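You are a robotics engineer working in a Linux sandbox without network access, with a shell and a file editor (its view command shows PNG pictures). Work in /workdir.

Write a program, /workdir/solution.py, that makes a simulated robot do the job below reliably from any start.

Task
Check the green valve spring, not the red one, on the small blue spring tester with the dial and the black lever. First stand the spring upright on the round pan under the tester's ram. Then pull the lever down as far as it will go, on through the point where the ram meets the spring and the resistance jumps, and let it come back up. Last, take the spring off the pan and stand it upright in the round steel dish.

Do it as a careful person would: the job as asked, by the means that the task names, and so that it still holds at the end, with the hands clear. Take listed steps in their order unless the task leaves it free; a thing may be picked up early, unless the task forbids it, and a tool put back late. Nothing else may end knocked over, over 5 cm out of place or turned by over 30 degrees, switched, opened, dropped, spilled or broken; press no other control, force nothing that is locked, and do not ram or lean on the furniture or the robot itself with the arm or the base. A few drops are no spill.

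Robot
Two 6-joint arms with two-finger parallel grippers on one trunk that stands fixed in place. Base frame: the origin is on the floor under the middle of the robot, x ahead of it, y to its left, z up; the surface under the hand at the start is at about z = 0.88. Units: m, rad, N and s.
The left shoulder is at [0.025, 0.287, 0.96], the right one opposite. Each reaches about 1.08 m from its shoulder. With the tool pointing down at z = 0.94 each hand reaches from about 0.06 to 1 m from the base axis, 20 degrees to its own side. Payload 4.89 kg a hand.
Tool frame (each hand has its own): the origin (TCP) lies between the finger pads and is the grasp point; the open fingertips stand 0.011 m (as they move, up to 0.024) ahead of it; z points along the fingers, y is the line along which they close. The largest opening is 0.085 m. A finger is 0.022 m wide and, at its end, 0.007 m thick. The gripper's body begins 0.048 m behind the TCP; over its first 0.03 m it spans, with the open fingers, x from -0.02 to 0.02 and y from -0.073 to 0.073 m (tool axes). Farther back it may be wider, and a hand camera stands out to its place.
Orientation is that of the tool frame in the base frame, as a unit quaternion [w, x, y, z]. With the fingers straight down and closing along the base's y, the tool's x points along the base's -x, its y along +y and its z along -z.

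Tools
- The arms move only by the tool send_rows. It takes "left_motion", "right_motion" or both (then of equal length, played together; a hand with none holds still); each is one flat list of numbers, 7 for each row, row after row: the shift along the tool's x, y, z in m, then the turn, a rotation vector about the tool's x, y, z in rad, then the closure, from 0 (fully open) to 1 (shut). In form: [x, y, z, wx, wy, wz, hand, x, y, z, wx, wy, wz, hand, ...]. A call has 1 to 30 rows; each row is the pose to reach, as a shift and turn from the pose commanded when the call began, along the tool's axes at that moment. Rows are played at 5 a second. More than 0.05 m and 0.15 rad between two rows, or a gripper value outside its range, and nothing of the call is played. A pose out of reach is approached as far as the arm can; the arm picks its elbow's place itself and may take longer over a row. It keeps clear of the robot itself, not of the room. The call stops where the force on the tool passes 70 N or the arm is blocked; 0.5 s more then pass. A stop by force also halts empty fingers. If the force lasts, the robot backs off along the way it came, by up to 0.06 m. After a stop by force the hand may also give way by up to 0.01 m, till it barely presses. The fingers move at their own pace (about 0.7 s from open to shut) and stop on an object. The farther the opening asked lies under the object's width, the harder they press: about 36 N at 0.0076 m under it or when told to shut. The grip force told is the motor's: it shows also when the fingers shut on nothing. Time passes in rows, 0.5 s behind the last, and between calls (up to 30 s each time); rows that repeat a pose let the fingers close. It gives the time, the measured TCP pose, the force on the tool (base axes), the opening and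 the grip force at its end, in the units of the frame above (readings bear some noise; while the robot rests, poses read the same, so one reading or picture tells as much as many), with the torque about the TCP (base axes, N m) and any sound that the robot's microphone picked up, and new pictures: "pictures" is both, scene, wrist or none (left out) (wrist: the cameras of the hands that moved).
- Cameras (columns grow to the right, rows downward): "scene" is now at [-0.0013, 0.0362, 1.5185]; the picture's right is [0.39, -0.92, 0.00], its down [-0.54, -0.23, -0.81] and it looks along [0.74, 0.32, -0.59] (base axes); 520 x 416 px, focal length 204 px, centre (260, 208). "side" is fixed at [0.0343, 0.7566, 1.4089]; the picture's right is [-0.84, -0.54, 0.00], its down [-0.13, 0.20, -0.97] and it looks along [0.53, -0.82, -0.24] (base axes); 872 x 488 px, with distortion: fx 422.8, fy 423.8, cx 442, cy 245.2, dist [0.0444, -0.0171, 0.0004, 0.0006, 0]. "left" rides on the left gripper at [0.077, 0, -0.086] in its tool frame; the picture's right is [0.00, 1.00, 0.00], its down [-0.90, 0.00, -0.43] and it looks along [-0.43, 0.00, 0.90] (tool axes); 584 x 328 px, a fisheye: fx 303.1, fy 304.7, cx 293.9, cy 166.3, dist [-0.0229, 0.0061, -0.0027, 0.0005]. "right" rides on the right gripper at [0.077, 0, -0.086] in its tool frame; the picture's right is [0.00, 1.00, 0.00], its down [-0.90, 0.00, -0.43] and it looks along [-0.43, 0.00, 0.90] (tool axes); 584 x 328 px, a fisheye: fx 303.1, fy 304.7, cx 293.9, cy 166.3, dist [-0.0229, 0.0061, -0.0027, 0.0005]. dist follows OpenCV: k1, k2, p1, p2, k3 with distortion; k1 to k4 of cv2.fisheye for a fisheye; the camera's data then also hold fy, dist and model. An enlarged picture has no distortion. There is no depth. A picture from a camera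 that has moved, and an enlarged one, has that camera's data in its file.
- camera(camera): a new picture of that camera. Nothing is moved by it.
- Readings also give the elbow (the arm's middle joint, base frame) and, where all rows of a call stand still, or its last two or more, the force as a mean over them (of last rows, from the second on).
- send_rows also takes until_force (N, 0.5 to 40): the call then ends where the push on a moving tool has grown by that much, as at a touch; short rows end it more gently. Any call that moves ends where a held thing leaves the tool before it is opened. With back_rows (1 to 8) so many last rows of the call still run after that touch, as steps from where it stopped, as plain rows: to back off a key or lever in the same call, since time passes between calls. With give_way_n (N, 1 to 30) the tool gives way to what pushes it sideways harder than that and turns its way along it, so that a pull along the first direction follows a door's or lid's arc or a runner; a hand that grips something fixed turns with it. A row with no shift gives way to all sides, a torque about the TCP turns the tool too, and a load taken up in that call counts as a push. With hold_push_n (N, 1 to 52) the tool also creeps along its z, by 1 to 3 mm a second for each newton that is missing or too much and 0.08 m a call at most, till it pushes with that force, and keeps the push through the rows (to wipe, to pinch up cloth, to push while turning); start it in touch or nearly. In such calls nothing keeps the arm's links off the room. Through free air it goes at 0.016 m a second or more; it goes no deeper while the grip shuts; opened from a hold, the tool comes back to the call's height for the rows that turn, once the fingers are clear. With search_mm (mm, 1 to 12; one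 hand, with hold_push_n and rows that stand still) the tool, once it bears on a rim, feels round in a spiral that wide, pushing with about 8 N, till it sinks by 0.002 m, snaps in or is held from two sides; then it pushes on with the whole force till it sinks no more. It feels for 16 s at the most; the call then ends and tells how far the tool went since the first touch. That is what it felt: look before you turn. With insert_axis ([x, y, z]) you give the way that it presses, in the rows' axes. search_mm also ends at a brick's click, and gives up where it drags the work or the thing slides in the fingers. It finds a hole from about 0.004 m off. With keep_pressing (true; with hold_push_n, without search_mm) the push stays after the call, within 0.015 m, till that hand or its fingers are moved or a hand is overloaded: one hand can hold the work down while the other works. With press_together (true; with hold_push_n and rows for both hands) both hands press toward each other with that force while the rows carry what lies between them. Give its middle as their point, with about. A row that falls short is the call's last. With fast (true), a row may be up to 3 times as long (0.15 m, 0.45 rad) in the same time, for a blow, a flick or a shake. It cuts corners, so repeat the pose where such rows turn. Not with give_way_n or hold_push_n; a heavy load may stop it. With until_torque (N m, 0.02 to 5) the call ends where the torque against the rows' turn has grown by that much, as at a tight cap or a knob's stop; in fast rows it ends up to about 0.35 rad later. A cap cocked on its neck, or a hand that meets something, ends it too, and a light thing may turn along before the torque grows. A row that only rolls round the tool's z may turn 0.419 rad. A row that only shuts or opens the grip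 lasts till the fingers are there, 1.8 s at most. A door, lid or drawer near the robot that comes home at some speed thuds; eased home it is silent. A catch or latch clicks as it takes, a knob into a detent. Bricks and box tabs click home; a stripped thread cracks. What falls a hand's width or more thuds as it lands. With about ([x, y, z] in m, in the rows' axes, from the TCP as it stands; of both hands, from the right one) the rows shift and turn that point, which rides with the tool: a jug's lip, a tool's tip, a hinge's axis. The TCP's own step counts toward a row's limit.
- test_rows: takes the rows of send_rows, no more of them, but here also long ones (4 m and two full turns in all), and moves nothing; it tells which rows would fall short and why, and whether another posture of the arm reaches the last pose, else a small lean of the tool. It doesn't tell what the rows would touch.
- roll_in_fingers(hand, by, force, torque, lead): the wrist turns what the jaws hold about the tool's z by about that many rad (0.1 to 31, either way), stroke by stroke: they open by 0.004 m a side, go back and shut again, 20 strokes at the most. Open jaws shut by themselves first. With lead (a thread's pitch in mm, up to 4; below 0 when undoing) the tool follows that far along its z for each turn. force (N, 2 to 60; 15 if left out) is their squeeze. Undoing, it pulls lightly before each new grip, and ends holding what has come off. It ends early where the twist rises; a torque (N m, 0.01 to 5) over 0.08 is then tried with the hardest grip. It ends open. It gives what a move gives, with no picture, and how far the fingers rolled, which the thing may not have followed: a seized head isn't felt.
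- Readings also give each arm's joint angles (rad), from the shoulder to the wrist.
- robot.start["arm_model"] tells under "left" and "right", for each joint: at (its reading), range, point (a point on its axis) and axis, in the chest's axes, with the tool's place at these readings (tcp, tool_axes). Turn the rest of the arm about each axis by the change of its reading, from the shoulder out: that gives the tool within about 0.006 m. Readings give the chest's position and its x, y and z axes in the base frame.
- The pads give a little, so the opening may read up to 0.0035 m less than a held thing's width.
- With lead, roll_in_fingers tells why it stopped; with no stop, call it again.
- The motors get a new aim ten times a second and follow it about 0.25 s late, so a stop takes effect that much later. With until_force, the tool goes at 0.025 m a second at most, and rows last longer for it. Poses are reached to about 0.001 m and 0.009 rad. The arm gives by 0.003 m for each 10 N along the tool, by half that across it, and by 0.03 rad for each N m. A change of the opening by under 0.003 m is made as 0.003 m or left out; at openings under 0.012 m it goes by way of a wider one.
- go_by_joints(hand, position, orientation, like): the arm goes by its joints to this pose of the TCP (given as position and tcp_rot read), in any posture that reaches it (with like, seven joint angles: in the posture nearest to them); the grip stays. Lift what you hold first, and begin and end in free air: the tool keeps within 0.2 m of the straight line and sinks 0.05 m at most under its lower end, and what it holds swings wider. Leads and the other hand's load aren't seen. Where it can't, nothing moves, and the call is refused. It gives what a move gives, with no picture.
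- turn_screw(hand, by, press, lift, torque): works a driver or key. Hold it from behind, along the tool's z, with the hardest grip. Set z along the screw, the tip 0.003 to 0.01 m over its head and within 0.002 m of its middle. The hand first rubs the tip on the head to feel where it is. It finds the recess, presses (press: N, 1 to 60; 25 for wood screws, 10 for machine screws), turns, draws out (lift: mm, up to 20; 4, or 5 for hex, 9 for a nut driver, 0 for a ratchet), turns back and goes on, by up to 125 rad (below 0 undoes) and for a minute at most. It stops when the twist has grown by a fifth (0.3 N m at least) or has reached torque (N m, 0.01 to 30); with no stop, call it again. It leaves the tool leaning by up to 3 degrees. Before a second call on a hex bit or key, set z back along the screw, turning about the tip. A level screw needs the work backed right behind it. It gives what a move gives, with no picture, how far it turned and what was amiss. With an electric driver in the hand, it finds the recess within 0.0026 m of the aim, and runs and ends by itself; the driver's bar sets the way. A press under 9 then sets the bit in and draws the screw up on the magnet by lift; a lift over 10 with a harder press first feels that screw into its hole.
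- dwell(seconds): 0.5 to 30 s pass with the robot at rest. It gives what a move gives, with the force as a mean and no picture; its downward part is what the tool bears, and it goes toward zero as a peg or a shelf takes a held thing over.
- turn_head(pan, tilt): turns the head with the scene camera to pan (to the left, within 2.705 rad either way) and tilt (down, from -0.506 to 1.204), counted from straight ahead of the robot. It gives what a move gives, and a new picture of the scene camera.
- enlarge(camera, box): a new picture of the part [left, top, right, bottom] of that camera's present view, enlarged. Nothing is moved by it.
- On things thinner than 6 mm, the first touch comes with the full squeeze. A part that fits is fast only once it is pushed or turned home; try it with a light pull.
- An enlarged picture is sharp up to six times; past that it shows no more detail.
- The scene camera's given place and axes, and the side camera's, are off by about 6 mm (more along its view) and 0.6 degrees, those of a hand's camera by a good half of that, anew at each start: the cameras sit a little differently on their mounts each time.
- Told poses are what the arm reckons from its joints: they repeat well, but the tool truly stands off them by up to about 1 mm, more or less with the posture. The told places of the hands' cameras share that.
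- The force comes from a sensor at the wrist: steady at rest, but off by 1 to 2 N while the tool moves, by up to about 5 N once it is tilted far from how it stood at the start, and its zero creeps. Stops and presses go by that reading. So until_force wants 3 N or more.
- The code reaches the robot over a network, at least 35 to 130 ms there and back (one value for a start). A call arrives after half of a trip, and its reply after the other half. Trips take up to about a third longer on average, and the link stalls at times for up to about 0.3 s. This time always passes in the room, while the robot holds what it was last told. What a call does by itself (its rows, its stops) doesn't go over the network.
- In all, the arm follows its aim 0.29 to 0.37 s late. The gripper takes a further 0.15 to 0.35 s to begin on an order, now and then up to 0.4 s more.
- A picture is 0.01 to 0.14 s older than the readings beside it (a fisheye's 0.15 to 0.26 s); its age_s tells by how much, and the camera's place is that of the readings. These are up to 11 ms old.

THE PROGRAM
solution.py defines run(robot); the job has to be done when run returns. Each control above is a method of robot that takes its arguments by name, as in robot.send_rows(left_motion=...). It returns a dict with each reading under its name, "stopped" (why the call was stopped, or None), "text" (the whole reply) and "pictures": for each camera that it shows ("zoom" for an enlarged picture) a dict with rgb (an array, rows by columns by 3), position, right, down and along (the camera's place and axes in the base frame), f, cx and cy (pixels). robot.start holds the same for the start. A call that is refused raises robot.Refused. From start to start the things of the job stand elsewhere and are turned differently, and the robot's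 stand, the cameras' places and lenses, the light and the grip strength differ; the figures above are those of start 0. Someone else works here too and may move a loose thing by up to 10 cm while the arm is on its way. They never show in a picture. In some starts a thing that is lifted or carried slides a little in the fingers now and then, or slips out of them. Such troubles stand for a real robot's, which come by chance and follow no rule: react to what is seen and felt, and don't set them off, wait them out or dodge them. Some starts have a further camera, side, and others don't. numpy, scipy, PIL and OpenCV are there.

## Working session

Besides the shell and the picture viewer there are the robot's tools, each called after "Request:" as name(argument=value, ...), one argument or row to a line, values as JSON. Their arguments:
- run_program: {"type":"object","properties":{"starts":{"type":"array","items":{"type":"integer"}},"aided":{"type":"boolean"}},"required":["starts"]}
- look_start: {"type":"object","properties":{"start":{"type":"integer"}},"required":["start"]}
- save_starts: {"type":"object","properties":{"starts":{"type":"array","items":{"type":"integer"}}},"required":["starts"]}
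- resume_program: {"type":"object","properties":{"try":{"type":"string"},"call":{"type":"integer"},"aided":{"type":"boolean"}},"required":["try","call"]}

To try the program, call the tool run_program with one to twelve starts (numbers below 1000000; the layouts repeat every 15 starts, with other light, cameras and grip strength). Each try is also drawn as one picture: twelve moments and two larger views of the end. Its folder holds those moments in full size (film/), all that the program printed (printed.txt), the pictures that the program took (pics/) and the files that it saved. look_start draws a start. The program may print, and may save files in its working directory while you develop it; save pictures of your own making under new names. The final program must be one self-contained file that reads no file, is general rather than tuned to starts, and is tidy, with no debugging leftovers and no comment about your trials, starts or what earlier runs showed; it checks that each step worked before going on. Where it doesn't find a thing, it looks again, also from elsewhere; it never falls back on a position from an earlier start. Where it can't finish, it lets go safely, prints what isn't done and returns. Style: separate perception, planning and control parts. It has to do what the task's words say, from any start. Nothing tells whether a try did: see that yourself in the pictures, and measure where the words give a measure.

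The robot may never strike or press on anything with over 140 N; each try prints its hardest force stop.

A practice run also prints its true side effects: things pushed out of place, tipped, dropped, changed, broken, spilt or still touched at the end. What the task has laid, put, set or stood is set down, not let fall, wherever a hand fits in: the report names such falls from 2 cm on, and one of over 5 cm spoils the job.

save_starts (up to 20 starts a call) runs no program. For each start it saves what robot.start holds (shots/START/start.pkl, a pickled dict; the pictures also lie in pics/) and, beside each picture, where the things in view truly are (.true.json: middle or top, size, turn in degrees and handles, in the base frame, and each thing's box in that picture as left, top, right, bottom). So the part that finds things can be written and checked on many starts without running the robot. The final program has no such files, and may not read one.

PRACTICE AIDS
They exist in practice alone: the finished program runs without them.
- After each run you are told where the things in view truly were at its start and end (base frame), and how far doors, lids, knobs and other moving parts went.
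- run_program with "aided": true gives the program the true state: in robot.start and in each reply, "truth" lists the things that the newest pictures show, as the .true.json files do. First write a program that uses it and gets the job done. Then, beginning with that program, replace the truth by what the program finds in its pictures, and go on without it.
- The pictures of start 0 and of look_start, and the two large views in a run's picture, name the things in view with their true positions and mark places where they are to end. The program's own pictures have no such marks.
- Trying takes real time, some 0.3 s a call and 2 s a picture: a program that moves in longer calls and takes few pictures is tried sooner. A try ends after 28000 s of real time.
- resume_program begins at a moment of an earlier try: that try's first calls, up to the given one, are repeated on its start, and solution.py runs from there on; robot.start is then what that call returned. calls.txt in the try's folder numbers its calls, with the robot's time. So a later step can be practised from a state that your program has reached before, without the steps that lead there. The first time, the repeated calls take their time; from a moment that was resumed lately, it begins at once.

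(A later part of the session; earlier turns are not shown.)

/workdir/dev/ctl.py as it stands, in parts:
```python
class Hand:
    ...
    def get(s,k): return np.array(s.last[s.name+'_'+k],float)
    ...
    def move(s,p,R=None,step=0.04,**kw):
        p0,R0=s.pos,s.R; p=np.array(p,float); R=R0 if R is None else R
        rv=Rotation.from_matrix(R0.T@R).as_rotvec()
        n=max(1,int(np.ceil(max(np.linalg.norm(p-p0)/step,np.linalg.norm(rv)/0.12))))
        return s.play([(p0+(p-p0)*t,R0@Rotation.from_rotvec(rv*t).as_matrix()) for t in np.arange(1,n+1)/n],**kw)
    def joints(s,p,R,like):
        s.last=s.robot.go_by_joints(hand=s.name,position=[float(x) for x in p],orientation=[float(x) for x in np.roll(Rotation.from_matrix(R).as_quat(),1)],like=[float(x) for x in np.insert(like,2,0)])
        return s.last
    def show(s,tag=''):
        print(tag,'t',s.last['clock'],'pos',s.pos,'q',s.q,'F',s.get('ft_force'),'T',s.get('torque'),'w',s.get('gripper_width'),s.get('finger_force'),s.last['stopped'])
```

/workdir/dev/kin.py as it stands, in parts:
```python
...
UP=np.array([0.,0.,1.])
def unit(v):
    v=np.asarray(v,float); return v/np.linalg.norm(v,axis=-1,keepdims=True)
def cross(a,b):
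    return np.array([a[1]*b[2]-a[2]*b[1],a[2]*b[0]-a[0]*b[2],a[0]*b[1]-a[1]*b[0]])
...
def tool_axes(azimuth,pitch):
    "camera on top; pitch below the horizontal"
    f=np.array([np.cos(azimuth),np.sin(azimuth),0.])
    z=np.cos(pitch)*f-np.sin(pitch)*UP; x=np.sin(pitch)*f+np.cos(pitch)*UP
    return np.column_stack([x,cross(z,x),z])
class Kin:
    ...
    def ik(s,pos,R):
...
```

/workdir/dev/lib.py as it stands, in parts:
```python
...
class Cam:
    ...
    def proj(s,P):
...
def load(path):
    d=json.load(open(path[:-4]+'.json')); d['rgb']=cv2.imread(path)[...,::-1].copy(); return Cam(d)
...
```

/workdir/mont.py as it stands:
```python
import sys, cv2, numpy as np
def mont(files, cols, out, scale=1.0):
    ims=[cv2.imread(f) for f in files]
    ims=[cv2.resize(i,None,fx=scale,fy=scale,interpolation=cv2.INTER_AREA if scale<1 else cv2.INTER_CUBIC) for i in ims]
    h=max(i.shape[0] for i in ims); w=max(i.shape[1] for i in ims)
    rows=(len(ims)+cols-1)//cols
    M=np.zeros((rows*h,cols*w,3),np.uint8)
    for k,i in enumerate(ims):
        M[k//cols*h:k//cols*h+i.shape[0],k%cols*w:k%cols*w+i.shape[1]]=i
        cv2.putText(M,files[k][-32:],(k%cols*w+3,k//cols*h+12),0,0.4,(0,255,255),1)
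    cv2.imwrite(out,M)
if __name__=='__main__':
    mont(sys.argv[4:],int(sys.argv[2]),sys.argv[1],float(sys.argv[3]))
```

Request:
run_program(
  starts=[0],
)

```text
start 0: the program ran to its end; ended at 19 s after 17 calls; force stops 0; side effects: spring tester lever was not taken as far as it goes; picture: runs/005_start0/film.png
truly, at the start (base frame, m): valve spring middle [0.58, -0.05, 0.897], turned -159.0 degrees; spring tester pan top [0.705, 0.1, 0.965], turned -90.0 degrees; spring tester lever middle [0.646, 0.054, 1.235], turned to -0.0 degrees (shut 0.0, open 75.0); parts dish top [0.548, 0.186, 0.894], turned 57.0 degrees
truly, at the end (base frame, m): valve spring middle [0.58, -0.05, 0.897], turned -159.0 degrees; spring tester pan top [0.705, 0.1, 0.965], turned -90.0 degrees; spring tester lever middle [0.646, 0.054, 1.235], turned to -0.0 degrees (shut 0.0, open 75.0); parts dish top [0.548, 0.186, 0.894], turned 57.0 degrees; spring tester ram middle [0.705, 0.1, 1.09], slid to 0.0 (shut 0.0, open 0.04)
truly, parts that move: spring tester lever turns from 0 (shut) to 75 (open) degrees: -0 at the start, -0 to -0 on the way, -0 at the end; spring tester ram slides from 0 (shut) to 40 (open) mm: 0 at the start, 0 to 0 on the way, 0 at the end
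 t 2.2 pos [0.3495 0.4498 1.3498] q [-0.586 -0.372  1.297  0.92   1.566 -0.583] F [-1.3  0.5 -0.3] T [-0.06 -0.19  0.02] w 0.0851 0.0 None
 t 7.9 pos [ 0.4126 -0.0141  1.4199] q [ 0.604  0.529  0.019  0.557  1.573 -0.682] F [ 0.7 -0.9 -0.3] T [0.13 0.09 0.  ] w 0.0851 0.1 None
 t 10.7 pos [ 0.4154 -0.0083  1.4177] q [ 0.611  0.536  0.019  0.569  1.571 -0.213] F [ 0.8 -0.2 -0.1] T [0.03 0.09 0.  ] w 0.0851 0.0 None
 t 13.3 pos [ 0.4167 -0.005   1.4165] q [0.613 0.511 0.079 0.609 1.567 0.086] F [ 0.9 -0.5 -0.5] T [0.07 0.14 0.  ] w 0.0553 0.1 None
 t 16.3 pos [ 0.418  -0.0037  1.4156] q [0.614 0.511 0.082 0.614 1.571 0.243] F [ 0.5 -0.4 -0.1] T [0.06 0.09 0.01] w 0.034 0.0 None
 t 18.9 pos [ 0.4176 -0.0026  1.4154] q [ 0.613  0.524  0.058  0.6    1.562 -0.175] F [0.3 0.7 0. ] T [-0.09  0.04  0.  ] w 0.0344 0.1 None
```

```bash
cd /workdir; cat > dev/x2.py <<'E'
def run(robot):
    import pickle
    np.set_printoptions(precision=4,suppress=True,linewidth=150)
    L=Hand(robot,'left'); H=Hand(robot,'right'); r=np.radians
    L.move([0.35,0.45,1.35]); L.show()
    robot.turn_head(pan=-0.25,tilt=0.25)
    out=[]
    p=[0.4,-0.07,1.34]
    H.move(p)
    for az,cl in ((180,0),(180,0.35),(180,0.6),(-104,0.6),(76,0.6)):
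        if az==76: H.move(p,tool_axes(r(170),r(90)))
        H.move(p,tool_axes(r(az),r(90)),closure=cl); H.move(p); H.show()
        z=robot.enlarge(camera='scene',box=[190,130,330,270])['pictures']['zoom']
        out.append((z,H.pos,H.R,H.get('gripper_width')))
    pickle.dump(out,open('hand.pkl','wb'))
E
cat dev/kin.py dev/ctl.py dev/x2.py > solution.py
```

```text
(no output)
```

Request:
run_program(
  starts=[0],
  aided=true,
)

```text
start 0: the program ran to its end; ended at 25 s after 19 calls; force stops 0; side effects: spring tester lever was not taken as far as it goes; picture: runs/006_start0/film.png
truly, at the start (base frame, m): valve spring middle [0.58, -0.05, 0.897], turned -159.0 degrees; spring tester pan top [0.705, 0.1, 0.965], turned -90.0 degrees; spring tester lever middle [0.646, 0.054, 1.235], turned to -0.0 degrees (shut 0.0, open 75.0); parts dish top [0.548, 0.186, 0.894], turned 57.0 degrees
truly, at the end (base frame, m): valve spring middle [0.58, -0.05, 0.897], turned -159.0 degrees; spring tester pan top [0.705, 0.1, 0.965], turned -90.0 degrees; spring tester lever middle [0.646, 0.054, 1.235], turned to -0.0 degrees (shut 0.0, open 75.0); parts dish top [0.548, 0.186, 0.894], turned 57.0 degrees; spring tester ram middle [0.705, 0.1, 1.09], slid to 0.0 (shut 0.0, open 0.04); second spring retainer middle [0.503, -0.11, 0.923], slid to -0.0 (shut 0.0, open 0.016)
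truly, parts that move: spring tester lever turns from 0 (shut) to 75 (open) degrees: -0 at the start, -0 to -0 on the way, -0 at the end; spring tester ram slides from 0 (shut) to 40 (open) mm: 0 at the start, 0 to 0 on the way, 0 at the end; second spring retainer slides from 0 (shut) to 16 (open) mm: -0 at the start, -0 to -0 on the way, -0 at the end
 t 2.2 pos [0.3496 0.4492 1.3499] q [-0.585 -0.372  1.295  0.92   1.566 -0.581] F [-1.   0.6 -0.3] T [-0.08 -0.16  0.01] w 0.0851 0.0 None
 t 7.0 pos [ 0.4004 -0.0701  1.3407] q [0.522 0.075 0.963 1.038 1.571 0.522] F [ 0.9 -0.2 -0.1] T [0.04 0.13 0.  ] w 0.0851 0.1 None
 t 9.6 pos [ 0.3993 -0.0705  1.3397] q [0.522 0.07  0.97  1.042 1.571 0.522] F [ 1.  -0.1 -1. ] T [0.02 0.13 0.  ] w 0.0553 0.0 None
 t 12.1 pos [ 0.4004 -0.07    1.3398] q [0.522 0.073 0.967 1.042 1.571 0.522] F [ 0.1 -0.2 -0.1] T [0.04 0.01 0.  ] w 0.0344 0.1 None
 t 16.5 pos [ 0.3997 -0.0699  1.3399] q [ 0.522  0.073  0.969  1.04   1.571 -0.803] F [ 0.4 -0.1  0.2] T [0.02 0.05 0.  ] w 0.0344 0.1 None
 t 24.5 pos [ 0.3999 -0.07    1.34  ] q [0.522 0.073 0.967 1.038 1.571 2.339] F [1.  0.3 0. ] T [-0.04  0.15  0.  ] w 0.0344 0.2 None
```

```bash
cd /workdir; cat > dev/m3.py <<'E'
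from lib import *
import glob
out=pickle.load(open(sorted(glob.glob('../runs/*/hand.pkl'))[-1],'rb'))
ims=[]
for k,(z,p,R,w) in enumerate(out):
    if k in (1,): continue
    c=Cam(z); a,b=np.meshgrid(np.arange(-0.11,0.11,0.0004),np.arange(-0.2,0.04,0.0004))
    ax=1 if k<3 else 0
    P=p+a[...,None]*R[:,ax]+b[...,None]*R[:,2]
    uv=c.proj(P).astype(np.float32); im=cv2.remap(c.rgb[...,::-1],uv[...,0],uv[...,1],cv2.INTER_CUBIC)
    im=(255*(im/255.)**0.5).astype('uint8')
    for g in range(-100,101,20):
        x=int((g/1000+0.11)/0.0004); im[::4,x]=(0,255,0); cv2.putText(im,str(g),(x-10,12),0,0.4,(0,0,255),1)
    for g in range(-180,21,20):
        y=int((g/1000+0.2)/0.0004); im[y,::4]=(0,255,0); cv2.putText(im,str(g),(2,y),0,0.4,(0,0,255),1)
    ims.append(im)
cv2.imwrite('../v/a.png',np.vstack([np.hstack(ims[:2]),np.hstack(ims[2:])]))
E
cd dev; python3 m3.py
```

```text
(no output)
```

View /workdir/v/a.png

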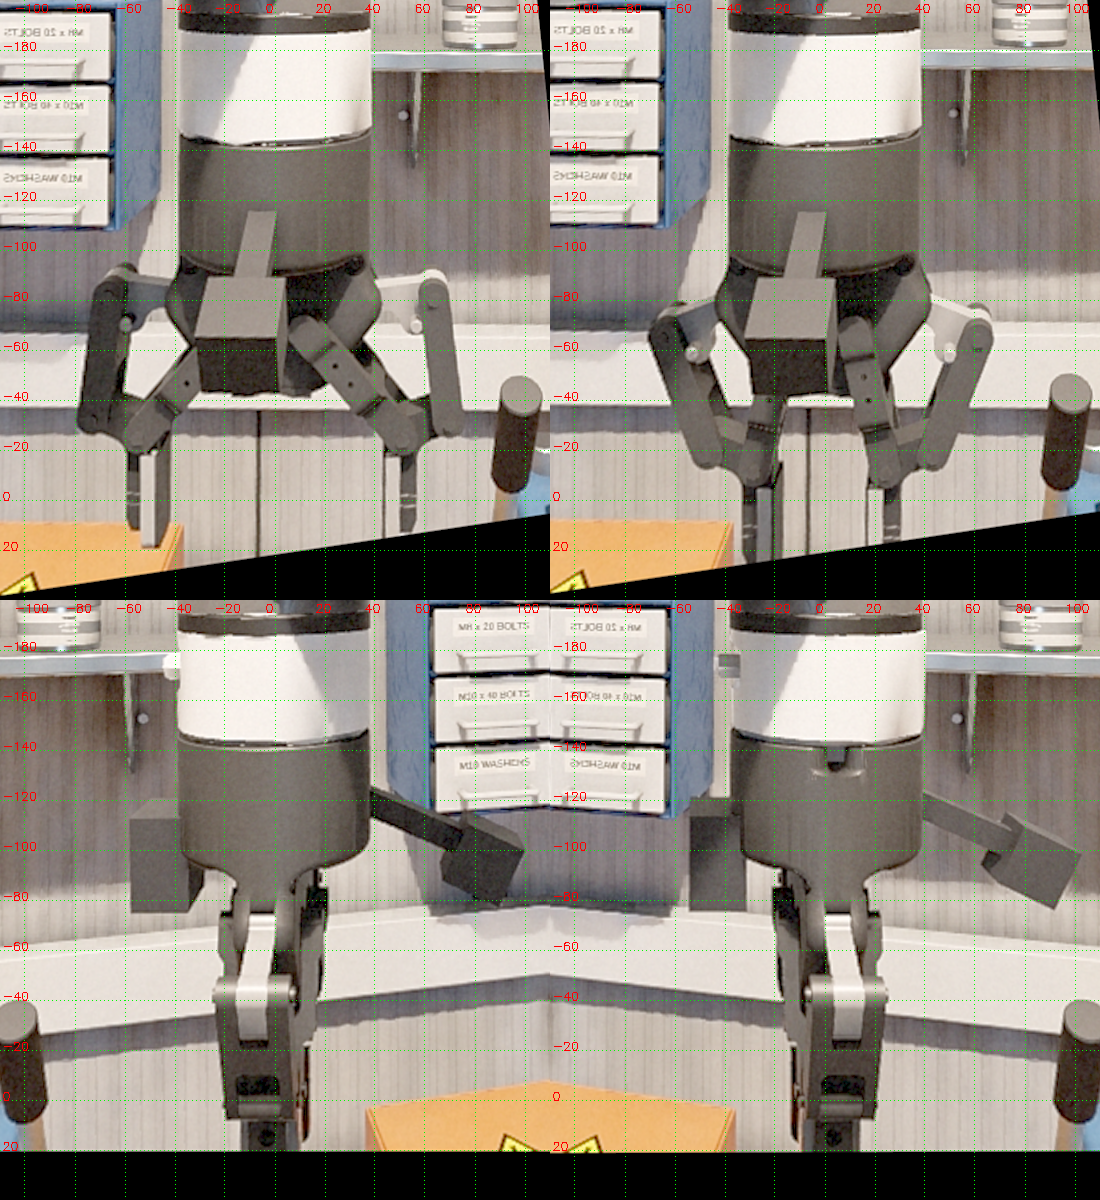

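```bash
cd /workdir
cat > dev/m4.py <<'E'
from lib import *
from scipy.optimize import least_squares
np.set_printoptions(precision=4,suppress=True,linewidth=150)
R='../runs/004_start0/pics/'
C=[load(R+n+'_zoom.png') for n in ('009','016','021','025','030','034')]+[load('../runs/002_start0/pics/005_zoom.png'),load('../runs/002_start0/pics/006_zoom.png')]
O=np.array([0.705,0.1,0.88])
def circ(c,r,n=(0,0,1),k=48):
    n=np.array(n,float); n/=np.linalg.norm(n); a=np.cross(n,[0,1,0.01]); a/=np.linalg.norm(a); b=np.cross(n,a); t=np.linspace(0,2*np.pi,k)[:,None]
    return np.array(c)+r*(np.cos(t)*a+np.sin(t)*b)
def box(lo,hi):
    out=[]
    for ax in range(3):
        o=[i for i in range(3) if i!=ax]
        for a in (lo,hi):
            for b in (lo,hi):
                p=np.zeros((12,3)); p[:,ax]=np.linspace(lo[ax],hi[ax],12); p[:,o[0]]=a[o[0]]; p[:,o[1]]=b[o[1]]; out.append(p)
    return out
d=np.array([-np.cos(np.radians(55)),0,np.sin(np.radians(55))]); pv=np.array([0.015,-0.046,0.25])
M=[circ((0,0,.08),.036),circ((0,0,.159),.031),circ((0,0,.166),.031),circ((-.068,0,.041),.034,(-1,0,.36))]+box((-.063,-.065,.006),(.112,.065,.074))+box((-.085,-.09,0),(.135,.09,.006))+box((-.026,-.028,.22),(.105,.028,.28))
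M+=[circ(pv+d*.125,.0135,d),circ(pv+d*.2,.0135,d),circ((.548-.705,.086,.04),.076),circ((.548-.705,.086,.004),.066),circ((.58-.705,-.15,.05),.017),circ((.58-.705,-.15,.003),.017),circ((0.075,0,.3),.017)]
import sys
ims=[]
for i in map(int,sys.argv[1:]):
    c=C[i]; im=c.rgb[...,::-1].copy()
    for m in M: cv2.polylines(im,[(c.proj(m+O)*16).astype(np.int32)],False,(0,255,0),1,cv2.LINE_AA,4)
    ims.append(im)
cv2.imwrite('../v/a.png',np.vstack([np.hstack(ims[:2]),np.hstack(ims[2:])]))
E
cd dev; python3 m4.py 1 3 5 6
```

```text
(no output)
```

View /workdir/v/a.png

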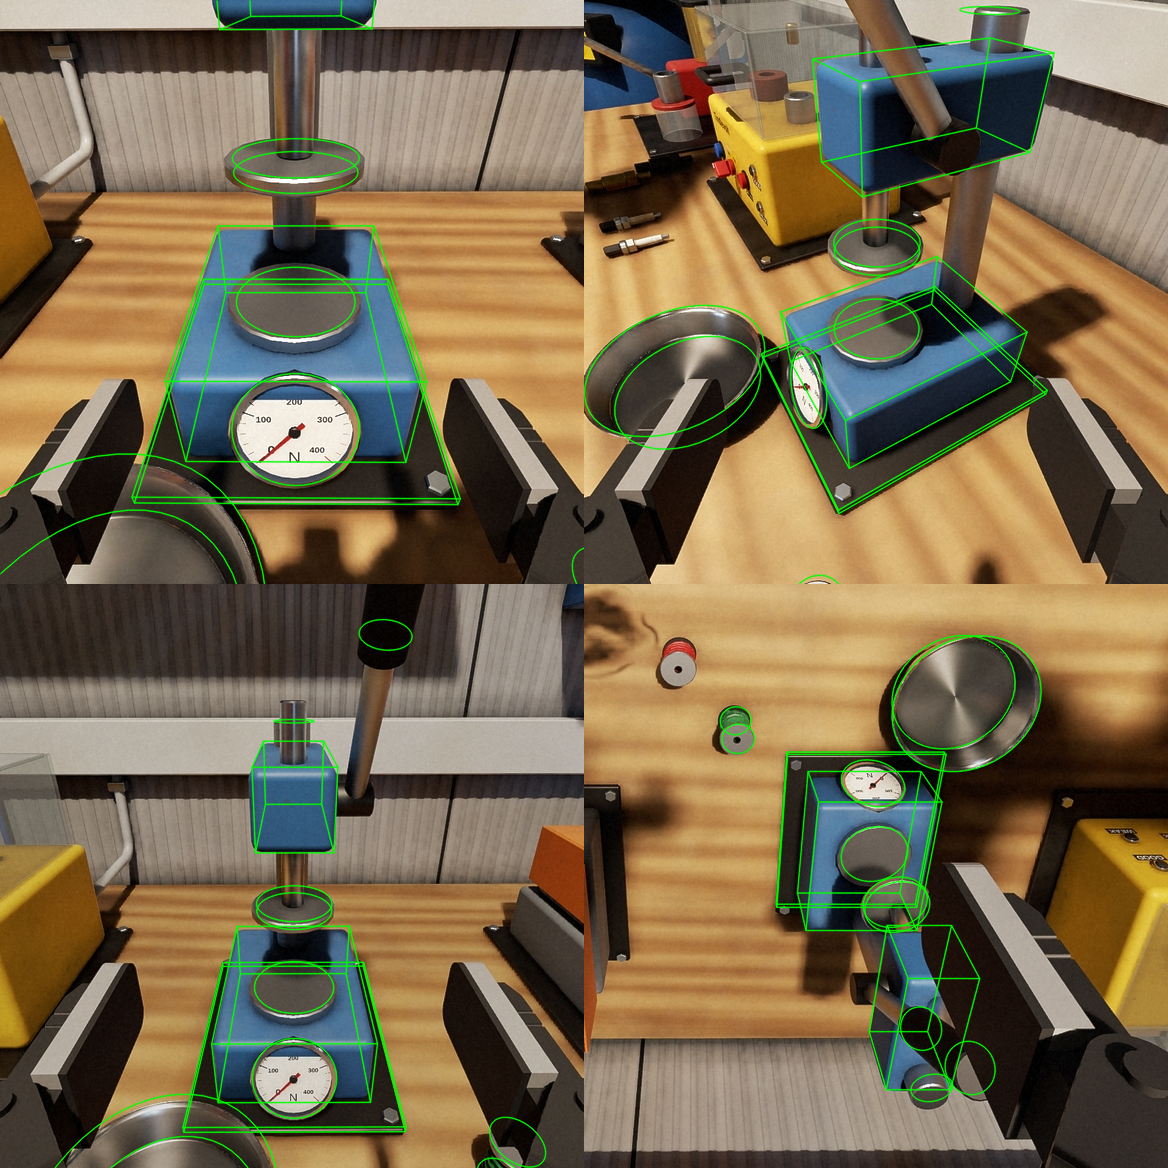

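```bash
cd /workdir; cat > dev/x3.py <<'E'
def run(robot):
    import pickle
    np.set_printoptions(precision=4,suppress=True,linewidth=150)
    L=Hand(robot,'left'); H=Hand(robot,'right'); r=np.radians
    T={t['name']:t for t in robot.start['truth']}
    log=[]
    def look(tag,box=[130,0,458,328]):
        z=robot.enlarge(camera='right',box=box); log.append((tag,z['pictures']['zoom'],z.get('truth'),H.pos,H.R))
        pickle.dump(log,open('log.pkl','wb'))
        print(tag,[(t['name'],t.get('centre'),t.get('tilt'),t.get('now')) for t in z['truth'] if t['name'] in('valve spring','spring tester lever')])
    L.move([0.45,0.5,1.3])
    def posture(p,R,flip):
        q=[q for q in H.kin.ik(p,R) if (q[4]<0)==flip and q[0]>-1][0]; H.joints(p,R,q); H.show('posture')
    posture(np.array([0.48,-0.15,1.2]),tool_axes(0,r(25)),True)
    s=np.array(T['valve spring']['centre']); s[2]=0.88
    pan=np.array(T['spring tester pan']['top']); pan[2]=0.96
    R=tool_axes(r(-10),r(25)); g=s+UP*0.03-R[:,2]*0.004
    H.move(g-R[:,2]*0.1+UP*0.08,R); look('hover')
    H.move(g-R[:,2]*0.07,R,closure=0.2); look('pre')
    H.move(g,R,until_force=8); H.show('at'); look('at')
    H.move(g,R,closure=1); H.show('shut'); look('shut')
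    H.move(g+UP*0.1,R); H.show('up'); look('up')
    R=tool_axes(r(5),r(25)); f=unit(R[:,2]*[1,1,0]); g=pan+UP*0.03-R[:,2]*0.004
    H.move(g-f*0.13+UP*0.015,R); look('before pan')
    H.move(g+UP*0.012,R,until_force=8); H.show('over'); look('over')
    H.move(g-UP*0.006,R,step=0.002,until_force=4); H.show('down'); look('down')
    H.move(H.pos,R,closure=0.25); H.show('open')
    H.move(g-f*0.13+UP*0.015,R); look('left on pan')
    H.move([0.48,-0.1,1.2],R,closure=0); look('back')
    lv=T['spring tester lever']; pv=np.array(lv['pivot'])
    def lp(a,rad=0.165):
        e=r(55-a); d=np.array([-np.cos(e),0,np.sin(e)]); return pv+d*rad,tool_axes(0,e+r(22))@np.diag([-1,-1,1.])
    p,R=lp(0)
    posture(np.array([0.48,-0.1,1.3]),R,False); look('lever far')
    H.move(p-np.array([0.07,0,-0.05]),R); H.show(); look('lever pre')
    H.move(p,R,until_force=8); H.show('at lever'); look('lever at')
    H.move(p,R,closure=1); H.show('shut')
    F0=H.get('ft_force'); cmd=(H.pos,H.R)
    def step(a):
        nonlocal cmd
        p,R=lp(a); p0,R0=cmd
        row=[*(R0.T@(p-p0)),*Rotation.from_matrix(R0.T@R).as_rotvec(),1]
        H.last=robot.send_rows(right_motion=[float(x) for x in row*2]); cmd=(p,R)
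        e=r(55-a); d=np.array([-np.cos(e),0,np.sin(e)]); t=np.array([-np.sin(e),0,-np.cos(e)]); F=H.get('ft_force')-F0; x=H.pos-pv
        print(a,'meas %.1f r %.4f'%(55-np.degrees(np.arctan2(x[2],-x[0])),np.hypot(x[0],x[2])),'Ft %.1f Fr %.1f Fy %.1f'%(F@t,F@d,F[1]),'T',H.get('torque'),H.get('gripper_width'),[t['now'] for t in H.last['truth'] if t['name']=='spring tester lever'],H.last['stopped'],[l for l in H.last['text'].split('\n') if 'sound' in l])
        return F@t
    for a in list(range(5,55,5))+list(range(52,85,2)):
        if abs(step(a))>50: break
    look('bottom'); robot.enlarge(camera='side',box=[300,170,620,400]); robot.enlarge(camera='scene',box=[250,140,390,300])
    for a in range(a-4,0,-6): step(a)
    step(0)
    H.move(H.pos,closure=0); H.move(p-np.array([0.07,0,-0.05]),R); look('end')
E
cat dev/kin.py dev/ctl.py dev/x3.py > solution.py
```

```text
(no output)
```

Request:
run_program(
  starts=[0],
  aided=true,
)

```text
start 0: the program ran to its end; ended at 98 s after 76 calls; force stops 0; side effects: valve spring was pushed out of place; picture: runs/007_start0/film.png
truly, at the start (base frame, m): valve spring middle [0.58, -0.05, 0.897], turned -159.0 degrees; spring tester pan top [0.705, 0.1, 0.965], turned -90.0 degrees; spring tester lever middle [0.646, 0.054, 1.235], turned to -0.0 degrees (shut 0.0, open 75.0); parts dish top [0.548, 0.186, 0.894], turned 57.0 degrees
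truly, at the end (base frame, m): valve spring middle [0.657, -0.024, 0.897], turned -158.0 degrees; spring tester pan top [0.705, 0.1, 0.965], turned -90.0 degrees; spring tester lever middle [0.646, 0.054, 1.235], turned to -0.0 degrees (shut 0.0, open 75.0); parts dish top [0.548, 0.186, 0.894], turned 57.0 degrees; spring tester ram middle [0.705, 0.1, 1.09], slid to 0.0 (shut 0.0, open 0.04); spark plug tester hood middle [0.795, 0.48, 1.101], turned to -0.0 degrees (shut 0.0, open 100.0); first spring retainer middle [0.657, -0.024, 0.923], slid to -0.0 (shut 0.0, open 0.016); lapping paste tin middle [0.932, 0.057, 1.505], turned -71.0 degrees; spare spark plug middle [0.541, 0.47, 0.888], turned -90.0 degrees; sooty spark plug middle [0.541, 0.54, 0.888], turned -90.0 degrees; spark plug tester switch middle [0.687, 0.51, 0.95], turned to 0.0 degrees (shut 0.0, open 90.0); spark test button middle [0.695, 0.445, 0.955], slid to -0.0 (shut 0.0, open 0.004); plug cleaning button middle [0.695, 0.57, 0.955], slid to -0.0 (shut 0.0, open 0.004); lapping paste tin middle [0.931, 0.163, 1.505], turned -111.0 degrees; steel parts dish middle [0.548, 0.186, 0.901], turned 57.0 degrees
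truly, parts that move: spring tester lever turns from 0 (shut) to 75 (open) degrees: -0 at the start, -0 to 75 on the way, -0 at the end; spark plug tester hood turns from 0 (shut) to 100 (open) degrees: -0 at the start, -0 to -0 on the way, -0 at the end; spark plug tester switch turns from 0 (shut) to 90 (open) degrees: 0 at the start, 0 to 0 on the way, 0 at the end; spark test button slides from 0 (shut) to 4 (open) mm: -0 at the start, -0 to -0 on the way, -0 at the end; plug cleaning button slides from 0 (shut) to 4 (open) mm: -0 at the start, -0 to -0 on the way, -0 at the end; second spring retainer slides from 0 (shut) to 16 (open) mm: -0 at the start, -0 to 4.2 on the way, -0 at the end; first spring retainer slides from 0 (shut) to 16 (open) mm: -0 at the start, -0 to -0 on the way, -0 at the end; spring tester ram slides from 0 (shut) to 40 (open) mm: 0 at the start, 0 to 40 on the way, 0 at the end
]
62 meas 61.7 r 0.1666 Ft -1.5 Fr 6.7 Fy -2.1 T [-0.14 -0.45 -0.34] 0.0259 [61.8] None []
64 meas 63.7 r 0.1667 Ft -0.9 Fr 5.8 Fy -2.0 T [-0.15 -0.66 -0.13] 0.0259 [63.9] None []
66 meas 65.6 r 0.1667 Ft -1.4 Fr 6.2 Fy -1.5 T [-0.19 -0.53 -0.3 ] 0.0259 [65.8] None []
68 meas 67.7 r 0.1668 Ft -0.9 Fr 7.8 Fy -2.2 T [-0.09 -0.64 -0.1 ] 0.0259 [67.8] None []
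70 meas 69.8 r 0.1666 Ft -0.9 Fr 7.7 Fy -2.0 T [-0.11 -0.57 -0.36] 0.0259 [69.9] None []
72 meas 71.7 r 0.1667 Ft -1.5 Fr 6.9 Fy -0.9 T [-0.13 -0.53 -0.15] 0.0259 [71.8] None []
74 meas 73.8 r 0.1666 Ft -1.0 Fr 7.4 Fy -2.0 T [ 0.   -0.59 -0.32] 0.0259 [74.0] None []
76 meas 74.8 r 0.1664 Ft -0.2 Fr 3.9 Fy -4.8 T [-0.36 -0.1   1.44] 0.0259 [75.0] None []
78 meas 74.7 r 0.1663 Ft -26.4 Fr 2.7 Fy -2.6 T [-0.55  0.2  -0.02] 0.0259 [75.0] None []
80 meas 74.5 r 0.1667 Ft -44.0 Fr -2.7 Fy 1.0 T [-0.29  0.92 -0.38] 0.0265 [75.0] None []
82 meas 74.5 r 0.1667 Ft -60.2 Fr -7.6 Fy 6.3 T [ 0.02  2.72 -0.15] 0.0268 [75.0] None []
bottom [('valve spring', [0.657, -0.024, 0.897], 0, None), ('spring tester lever', [0.6, 0.054, 1.086], None, 75.0), ('valve spring', [0.649, -0.165, 0.897], 0, None)]
78 meas 74.7 r 0.1668 Ft -28.7 Fr 4.7 Fy -1.4 T [-0.37  0.47  0.44] 0.0268 [75.0] None []
72 meas 71.5 r 0.1669 Ft -0.9 Fr 10.4 Fy -3.6 T [ 0.18 -0.69  0.14] 0.0268 [71.4] None []
66 meas 66.1 r 0.1668 Ft 1.2 Fr 8.0 Fy -0.6 T [ 0.15 -0.31 -0.72] 0.0265 [65.9] None []
60 meas 60.1 r 0.1672 Ft 2.8 Fr 10.2 Fy -4.4 T [ 0.18 -0.28  0.58] 0.0265 [59.8] None []
54 meas 54.1 r 0.1669 Ft 3.1 Fr 9.7 Fy -2.3 T [-0.04 -0.05 -0.62] 0.0265 [53.8] None []
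48 meas 48.2 r 0.1671 Ft 4.2 Fr 9.6 Fy -2.4 T [-0.04 -0.04 -0.11] 0.0265 [47.9] None []
42 meas 42.1 r 0.1671 Ft 3.8 Fr 9.5 Fy -3.4 T [-0.09  0.   -0.1 ] 0.0265 [41.9] None []
36 meas 36.2 r 0.1670 Ft 4.6 Fr 9.4 Fy -3.0 T [-0.06  0.3  -0.08] 0.0265 [35.9] None []
30 meas 30.1 r 0.1672 Ft 3.8 Fr 9.9 Fy -4.4 T [-0.11  0.23 -0.07] 0.0265 [29.8] None []
24 meas 24.0 r 0.1672 Ft 3.0 Fr 8.3 Fy -2.6 T [ 0.    0.36 -0.05] 0.0265 [23.8] None []
18 meas 18.2 r 0.1672 Ft 2.6 Fr 7.6 Fy -3.7 T [-0.12  0.33 -0.08] 0.0265 [17.9] None []
12 meas 12.0 r 0.1673 Ft 3.9 Fr 8.8 Fy -2.3 T [ 0.05  0.46 -0.03] 0.0265 [11.8] None []
6 meas 6.1 r 0.1675 Ft 2.6 Fr 8.1 Fy -2.2 T [-0.1   0.55 -0.03] 0.0265 [5.8] None []
0 meas 0.3 r 0.1674 Ft 5.6 Fr 6.3 Fy -2.7 T [ 0.09 -0.65  0.1 ] 0.0265 [-0.0] None []
end [('valve spring', [0.657, -0.024, 0.897], 0, None), ('spring tester lever', [0.646, 0.054, 1.235], None, -0.0)]
```

```bash
cd /workdir; d=$(ls -d runs/* | tail -1); cut -c1-230 $d/printed.txt | head -45; python3 mont.py v/a.png 5 0.5 $(ls $d/pics/*_zoom.png)
```

```text
posture t 7.5 pos [ 0.4801 -0.1503  1.1999] q [ 0.518 -0.089  1.644 -0.504 -2.033  0.234] F [-0.1  1.3 -2.2] T [-0.07 -0.32 -0.11] w 0.0851 0.1 None
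hover [('valve spring', [0.58, -0.05, 0.897], 0, None), ('spring tester lever', [0.646, 0.054, 1.235], None, -0.0), ('valve spring', [0.503, -0.11, 0.897], 0, None)]
pre [('valve spring', [0.636, -0.031, 0.897], 0, None), ('spring tester lever', [0.646, 0.054, 1.235], None, -0.0), ('valve spring', [0.503, -0.11, 0.897], 0, None)]
STOP stopped in row 2 (right hand): the force on the tool changed by as much as was asked; the commanded pose now lies on the row's line, as far along as the tool got
at t 13.9 pos [ 0.5548 -0.0447  0.9254] q [ 0.707  0.534  1.621 -0.063 -2.351  0.471] F [1.5 2.5 4.4] T [-0.45 -0.02 -0.08] w 0.068 0.0 stopped in row 2 (right hand): the force on the tool changed by as much as was asked; the comm
at [('valve spring', [0.657, -0.024, 0.897], 0, None), ('spring tester lever', [0.646, 0.054, 1.235], None, -0.0), ('valve spring', [0.52, -0.113, 0.898], 4, None)]
shut t 15.6 pos [ 0.5752 -0.0498  0.9094] q [ 0.668  0.552  1.646  0.038 -2.306  0.442] F [-0.4  0.8 -2.4] T [-0.07 -0.37 -0.03] w 0.0 27.9 None
shut [('valve spring', [0.657, -0.024, 0.897], 0, None), ('spring tester lever', [0.646, 0.054, 1.235], None, -0.0), ('valve spring', [0.649, -0.165, 0.897], 0, None)]
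up t 17.1 pos [ 0.5762 -0.0488  1.0115] q [ 0.67   0.449  1.508 -0.227 -2.316  0.445] F [-0.6  1.2 -2.6] T [-0.11 -0.4  -0.09] w 0.0 27.6 None
up [('valve spring', [0.657, -0.024, 0.897], 0, None), ('spring tester lever', [0.646, 0.054, 1.235], None, -0.0), ('valve spring', [0.649, -0.165, 0.897], 0, None)]
before pan [('valve spring', [0.657, -0.024, 0.897], 0, None), ('spring tester lever', [0.646, 0.054, 1.235], None, -0.0), ('valve spring', [0.649, -0.165, 0.897], 0, None)]
over t 24.8 pos [0.7005 0.1007 1.0033] q [ 0.663  0.794  0.944 -0.339 -2.082  0.267] F [-0.9  1.4 -2.4] T [-0.07 -0.4  -0.13] w 0.0 27.8 None
over [('valve spring', [0.657, -0.024, 0.897], 0, None), ('spring tester lever', [0.646, 0.054, 1.235], None, -0.0), ('valve spring', [0.649, -0.165, 0.897], 0, None)]
down t 27.4 pos [0.7024 0.099  0.9863] q [ 0.66   0.801  0.976 -0.298 -2.08   0.265] F [-0.2  1.3 -1.6] T [-0.07 -0.25 -0.11] w 0.0 27.9 None
down [('valve spring', [0.657, -0.024, 0.897], 0, None), ('spring tester lever', [0.646, 0.054, 1.235], None, -0.0), ('valve spring', [0.649, -0.165, 0.897], 0, None)]
open t 29.1 pos [0.7021 0.0991 0.9859] q [ 0.663  0.805  0.969 -0.305 -2.087  0.271] F [-0.4  1.5 -2.2] T [-0.07 -0.33 -0.13] w 0.0644 0.3 None
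left on pan [('valve spring', [0.657, -0.024, 0.897], 0, None), ('spring tester lever', [0.646, 0.054, 1.235], None, -0.0), ('valve spring', [0.649, -0.165, 0.897], 0, None)]
back [('valve spring', [0.657, -0.024, 0.897], 0, None), ('spring tester lever', [0.646, 0.054, 1.235], None, -0.0), ('valve spring', [0.649, -0.165, 0.897], 0, None)]
posture t 38.4 pos [ 0.4798 -0.0997  1.2998] q [0.442 0.    1.23  1.435 1.669 0.433] F [ 0.6  0.6 -0.5] T [-0.09  0.06 -0.02] w 0.0851 0.0 None
lever far [('valve spring', [0.657, -0.024, 0.897], 0, None), ('spring tester lever', [0.646, 0.054, 1.235], None, -0.0), ('valve spring', [0.649, -0.165, 0.897], 0, None)]
 t 40.3 pos [0.5552 0.0539 1.3156] q [0.613 0.473 0.578 1.241 1.698 0.597] F [ 0.5  0.3 -0.7] T [-0.02  0.03 -0.01] w 0.0851 0.1 None
lever pre [('valve spring', [0.657, -0.024, 0.897], 0, None), ('spring tester lever', [0.646, 0.054, 1.235], None, -0.0)]
at lever t 44.6 pos [0.6255 0.0532 1.2654] q [0.553 0.569 0.572 1.337 1.688 0.539] F [1. 1. 0.] T [-0.13  0.14 -0.03] w 0.0851 0.1 None
lever at [('valve spring', [0.657, -0.024, 0.897], 0, None), ('spring tester lever', [0.646, 0.054, 1.235], None, -0.0)]
shut t 46.3 pos [0.625  0.0535 1.2655] q [0.555 0.569 0.569 1.333 1.689 0.55 ] F [ 0.5 -1.8  0.1] T [0.01 0.   0.02] w 0.0272 35.4 None
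5 meas 4.8 r 0.1654 Ft -0.4 Fr 1.5 Fy -1.3 T [ 0.25  0.03 -0.24] 0.0272 [4.8] None []
10 meas 9.7 r 0.1655 Ft -1.7 Fr 1.3 Fy -1.1 T [ 0.15 -0.01 -0.01] 0.0272 [9.7] None []
15 meas 14.6 r 0.1656 Ft -2.2 Fr 0.2 Fy -2.1 T [ 0.21 -0.22 -0.03] 0.0268 [14.7] None []
20 meas 19.5 r 0.1656 Ft -1.6 Fr 0.7 Fy -2.1 T [ 0.36 -0.28  0.06] 0.0268 [19.7] None []
25 meas 24.4 r 0.1656 Ft -2.8 Fr 0.8 Fy -1.2 T [ 0.24 -0.42  0.31] 0.0268 [24.6] None []
30 meas 29.3 r 0.1654 Ft -2.0 Fr 0.9 Fy -2.3 T [ 0.34 -0.31  0.08] 0.0268 [29.5] None []
35 meas 34.4 r 0.1657 Ft -1.8 Fr 0.0 Fy -0.2 T [ 0.12 -0.44 -0.01] 0.0268 [34.6] None []
40 meas 39.4 r 0.1658 Ft -2.1 Fr 1.3 Fy -1.3 T [ 0.08 -0.51 -0.04] 0.0268 [39.5] None []
45 meas 44.4 r 0.1660 Ft -1.9 Fr 2.7 Fy 0.7 T [-0.09 -0.5  -0.08] 0.0268 [44.6] None []
50 meas 49.4 r 0.1661 Ft -0.7 Fr 3.5 Fy 0.2 T [-0.08 -0.73 -0.2 ] 0.0265 [49.7] None []
52 meas 51.3 r 0.1661 Ft -1.8 Fr 3.6 Fy 1.1 T [-0.08 -0.65 -0.08] 0.0265 [51.5] None []
54 meas 53.5 r 0.1662 Ft 0.2 Fr 4.9 Fy 0.5 T [-0.09 -0.39 -0.63] 0.0265 [53.6] None []
56 meas 55.6 r 0.1664 Ft -0.9 Fr 5.1 Fy -1.6 T [-0.12 -0.63  0.61] 0.0265 [55.8] None []
58 meas 57.7 r 0.1665 Ft -0.9 Fr 5.9 Fy 0.0 T [-0.1  -0.65 -0.28] 0.0265 [57.8] None []
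60 meas 59.7 r 0.1666 Ft -1.1 Fr 6.6 Fy -1.6 T [-0.18 -0.61 -0.27] 0.0259 [59.9] None []
62 meas 61.7 r 0.1666 Ft -1.5 Fr 6.7 Fy -2.1 T [-0.14 -0.45 -0.34] 0.0259 [61.8] None []
64 meas 63.7 r 0.1667 Ft -0.9 Fr 5.8 Fy -2.0 T [-0.15 -0.66 -0.13] 0.0259 [63.9] None []
66 meas 65.6 r 0.1667 Ft -1.4 Fr 6.2 Fy -1.5 T [-0.19 -0.53 -0.3 ] 0.0259 [65.8] None []
68 meas 67.7 r 0.1668 Ft -0.9 Fr 7.8 Fy -2.2 T [-0.09 -0.64 -0.1 ] 0.0259 [67.8] None []
70 meas 69.8 r 0.1666 Ft -0.9 Fr 7.7 Fy -2.0 T [-0.11 -0.57 -0.36] 0.0259 [69.9] None []
```

View /workdir/v/a.png

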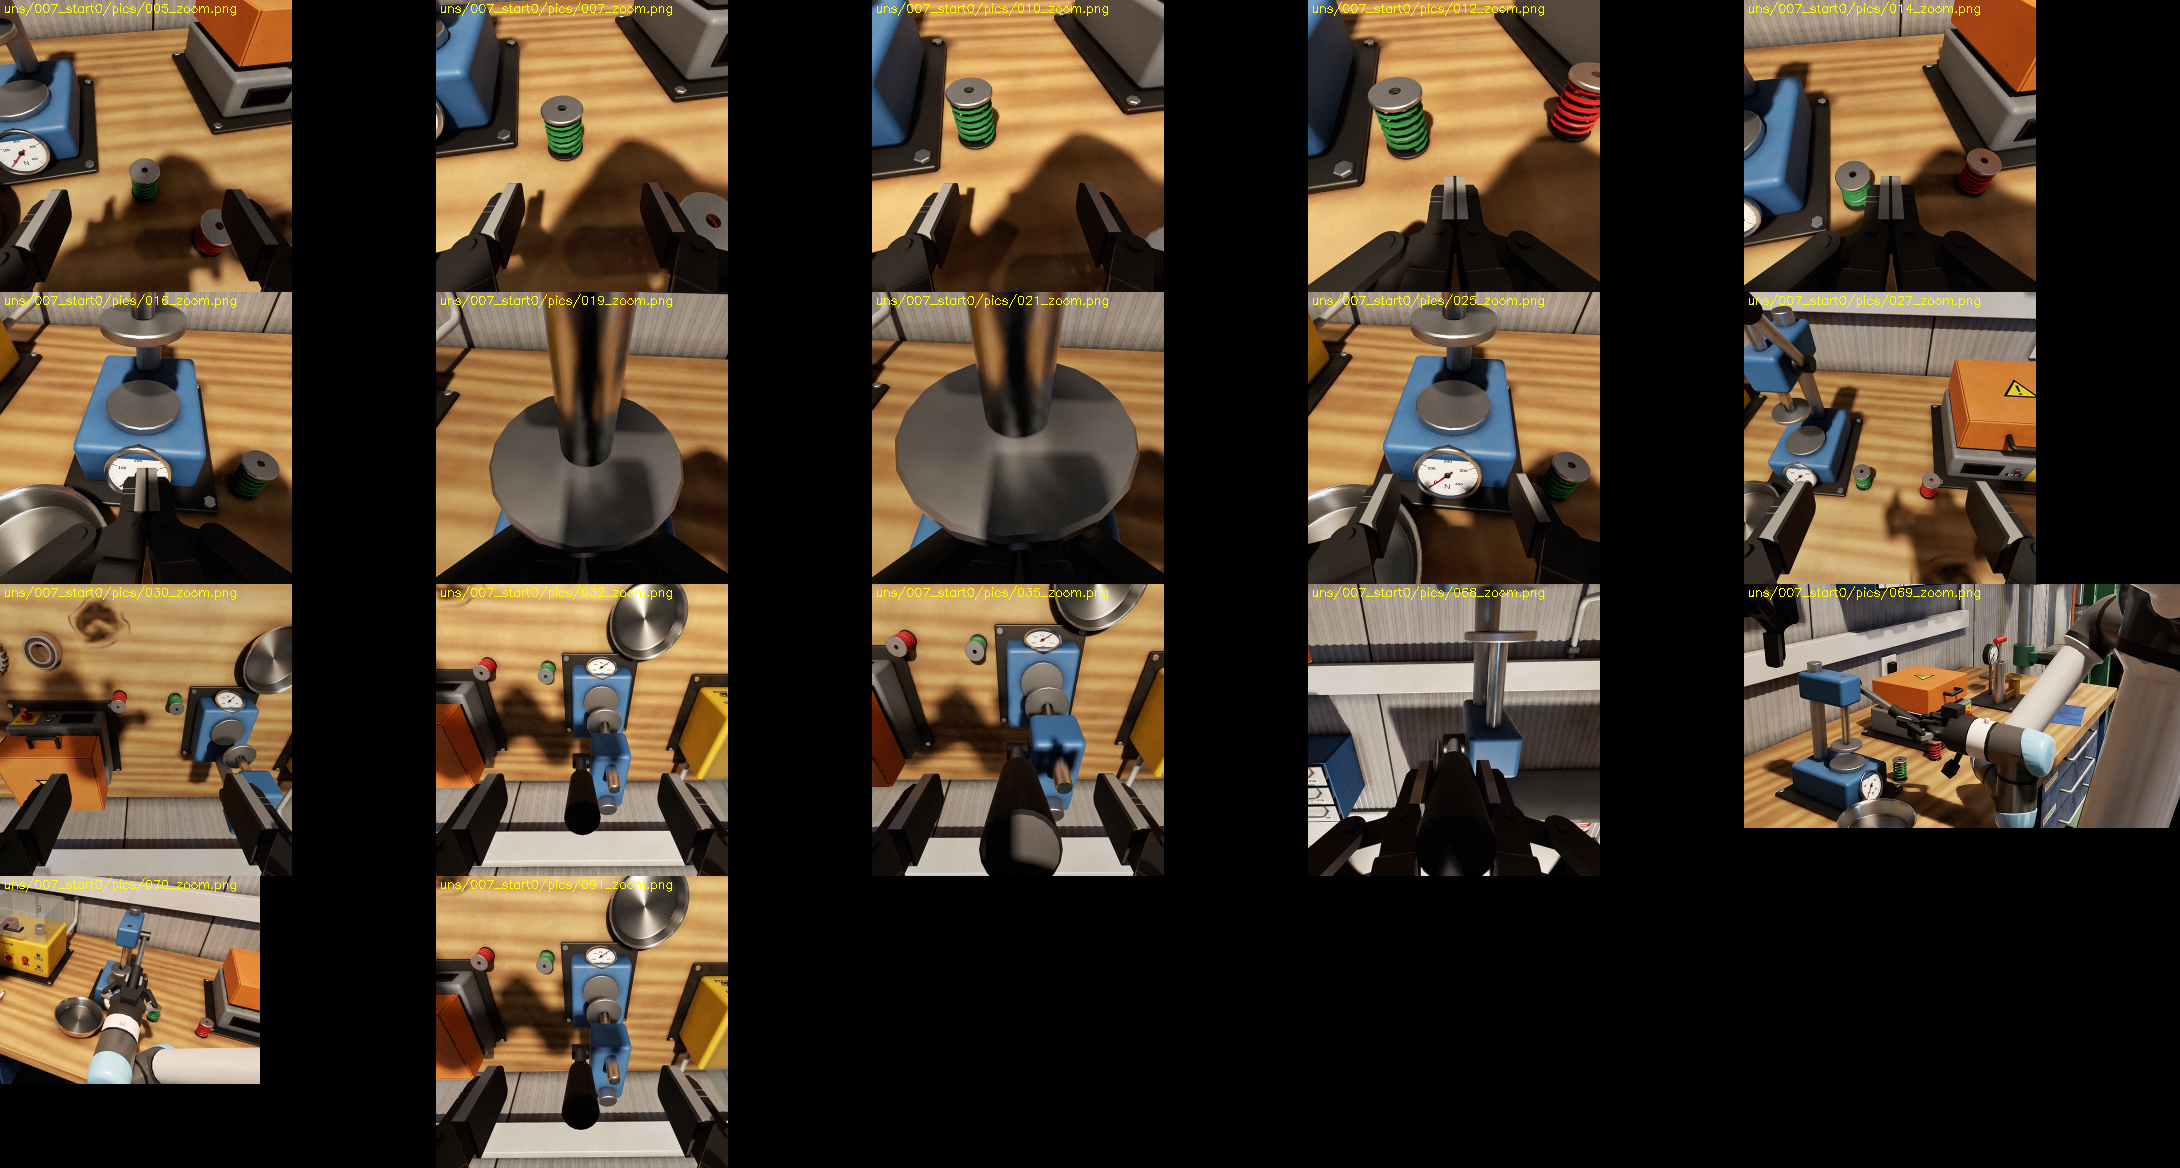

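```bash
cd /workdir; python3 - <<'E'
s=open('dev/x3.py').read()
s=s.replace("""        print(tag,[(t['name'],t.get('centre'),t.get('tilt'),t.get('now')) for t in z['truth'] if t['name'] in('valve spring','spring tester lever')])""","""        sp=[t for t in z['truth'] if t['name']=='valve spring']; print(tag,[(t['centre'],t['tilt']) for t in sp]); return sp""")
s=s.replace("""    R=tool_axes(r(-10),r(25)); g=s+UP*0.03-R[:,2]*0.004
    H.move(g-R[:,2]*0.1+UP*0.08,R); look('hover')
""","""    R=tool_axes(r(-15),r(25)); g=s+UP*0.03-R[:,2]*0.004
    H.move(g-R[:,2]*0.05+UP*0.06,R); robot.dwell(seconds=2); s=np.array(look('hover')[0]['centre']); s[2]=0.88; g=s+UP*0.03-R[:,2]*0.004
    H.move(g-R[:,2]*0.07+UP*0.04,R,closure=0.2)
""")
s=s.replace("list(range(5,55,5))+list(range(52,85,2))","list(range(8,50,8))+list(range(52,90,2))").replace("range(a-4,0,-6)","range(a-8,0,-8)")
s=s.replace(""",[l for l in H.last['text'].split('\\n') if 'sound' in l]""","")
s=s.replace("robot.enlarge(camera='side',box=[300,170,620,400]); ","")
s=s.replace("H.move(p-np.array([0.07,0,-0.05]),R); look('end')","H.move(p-np.array([0.07,0,-0.05]),R); look('end'); print('-'*1500)")
open('dev/x3.py','w').write(s)
E
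cat dev/kin.py dev/ctl.py dev/x3.py > solution.py
```

```text
(no output)
```

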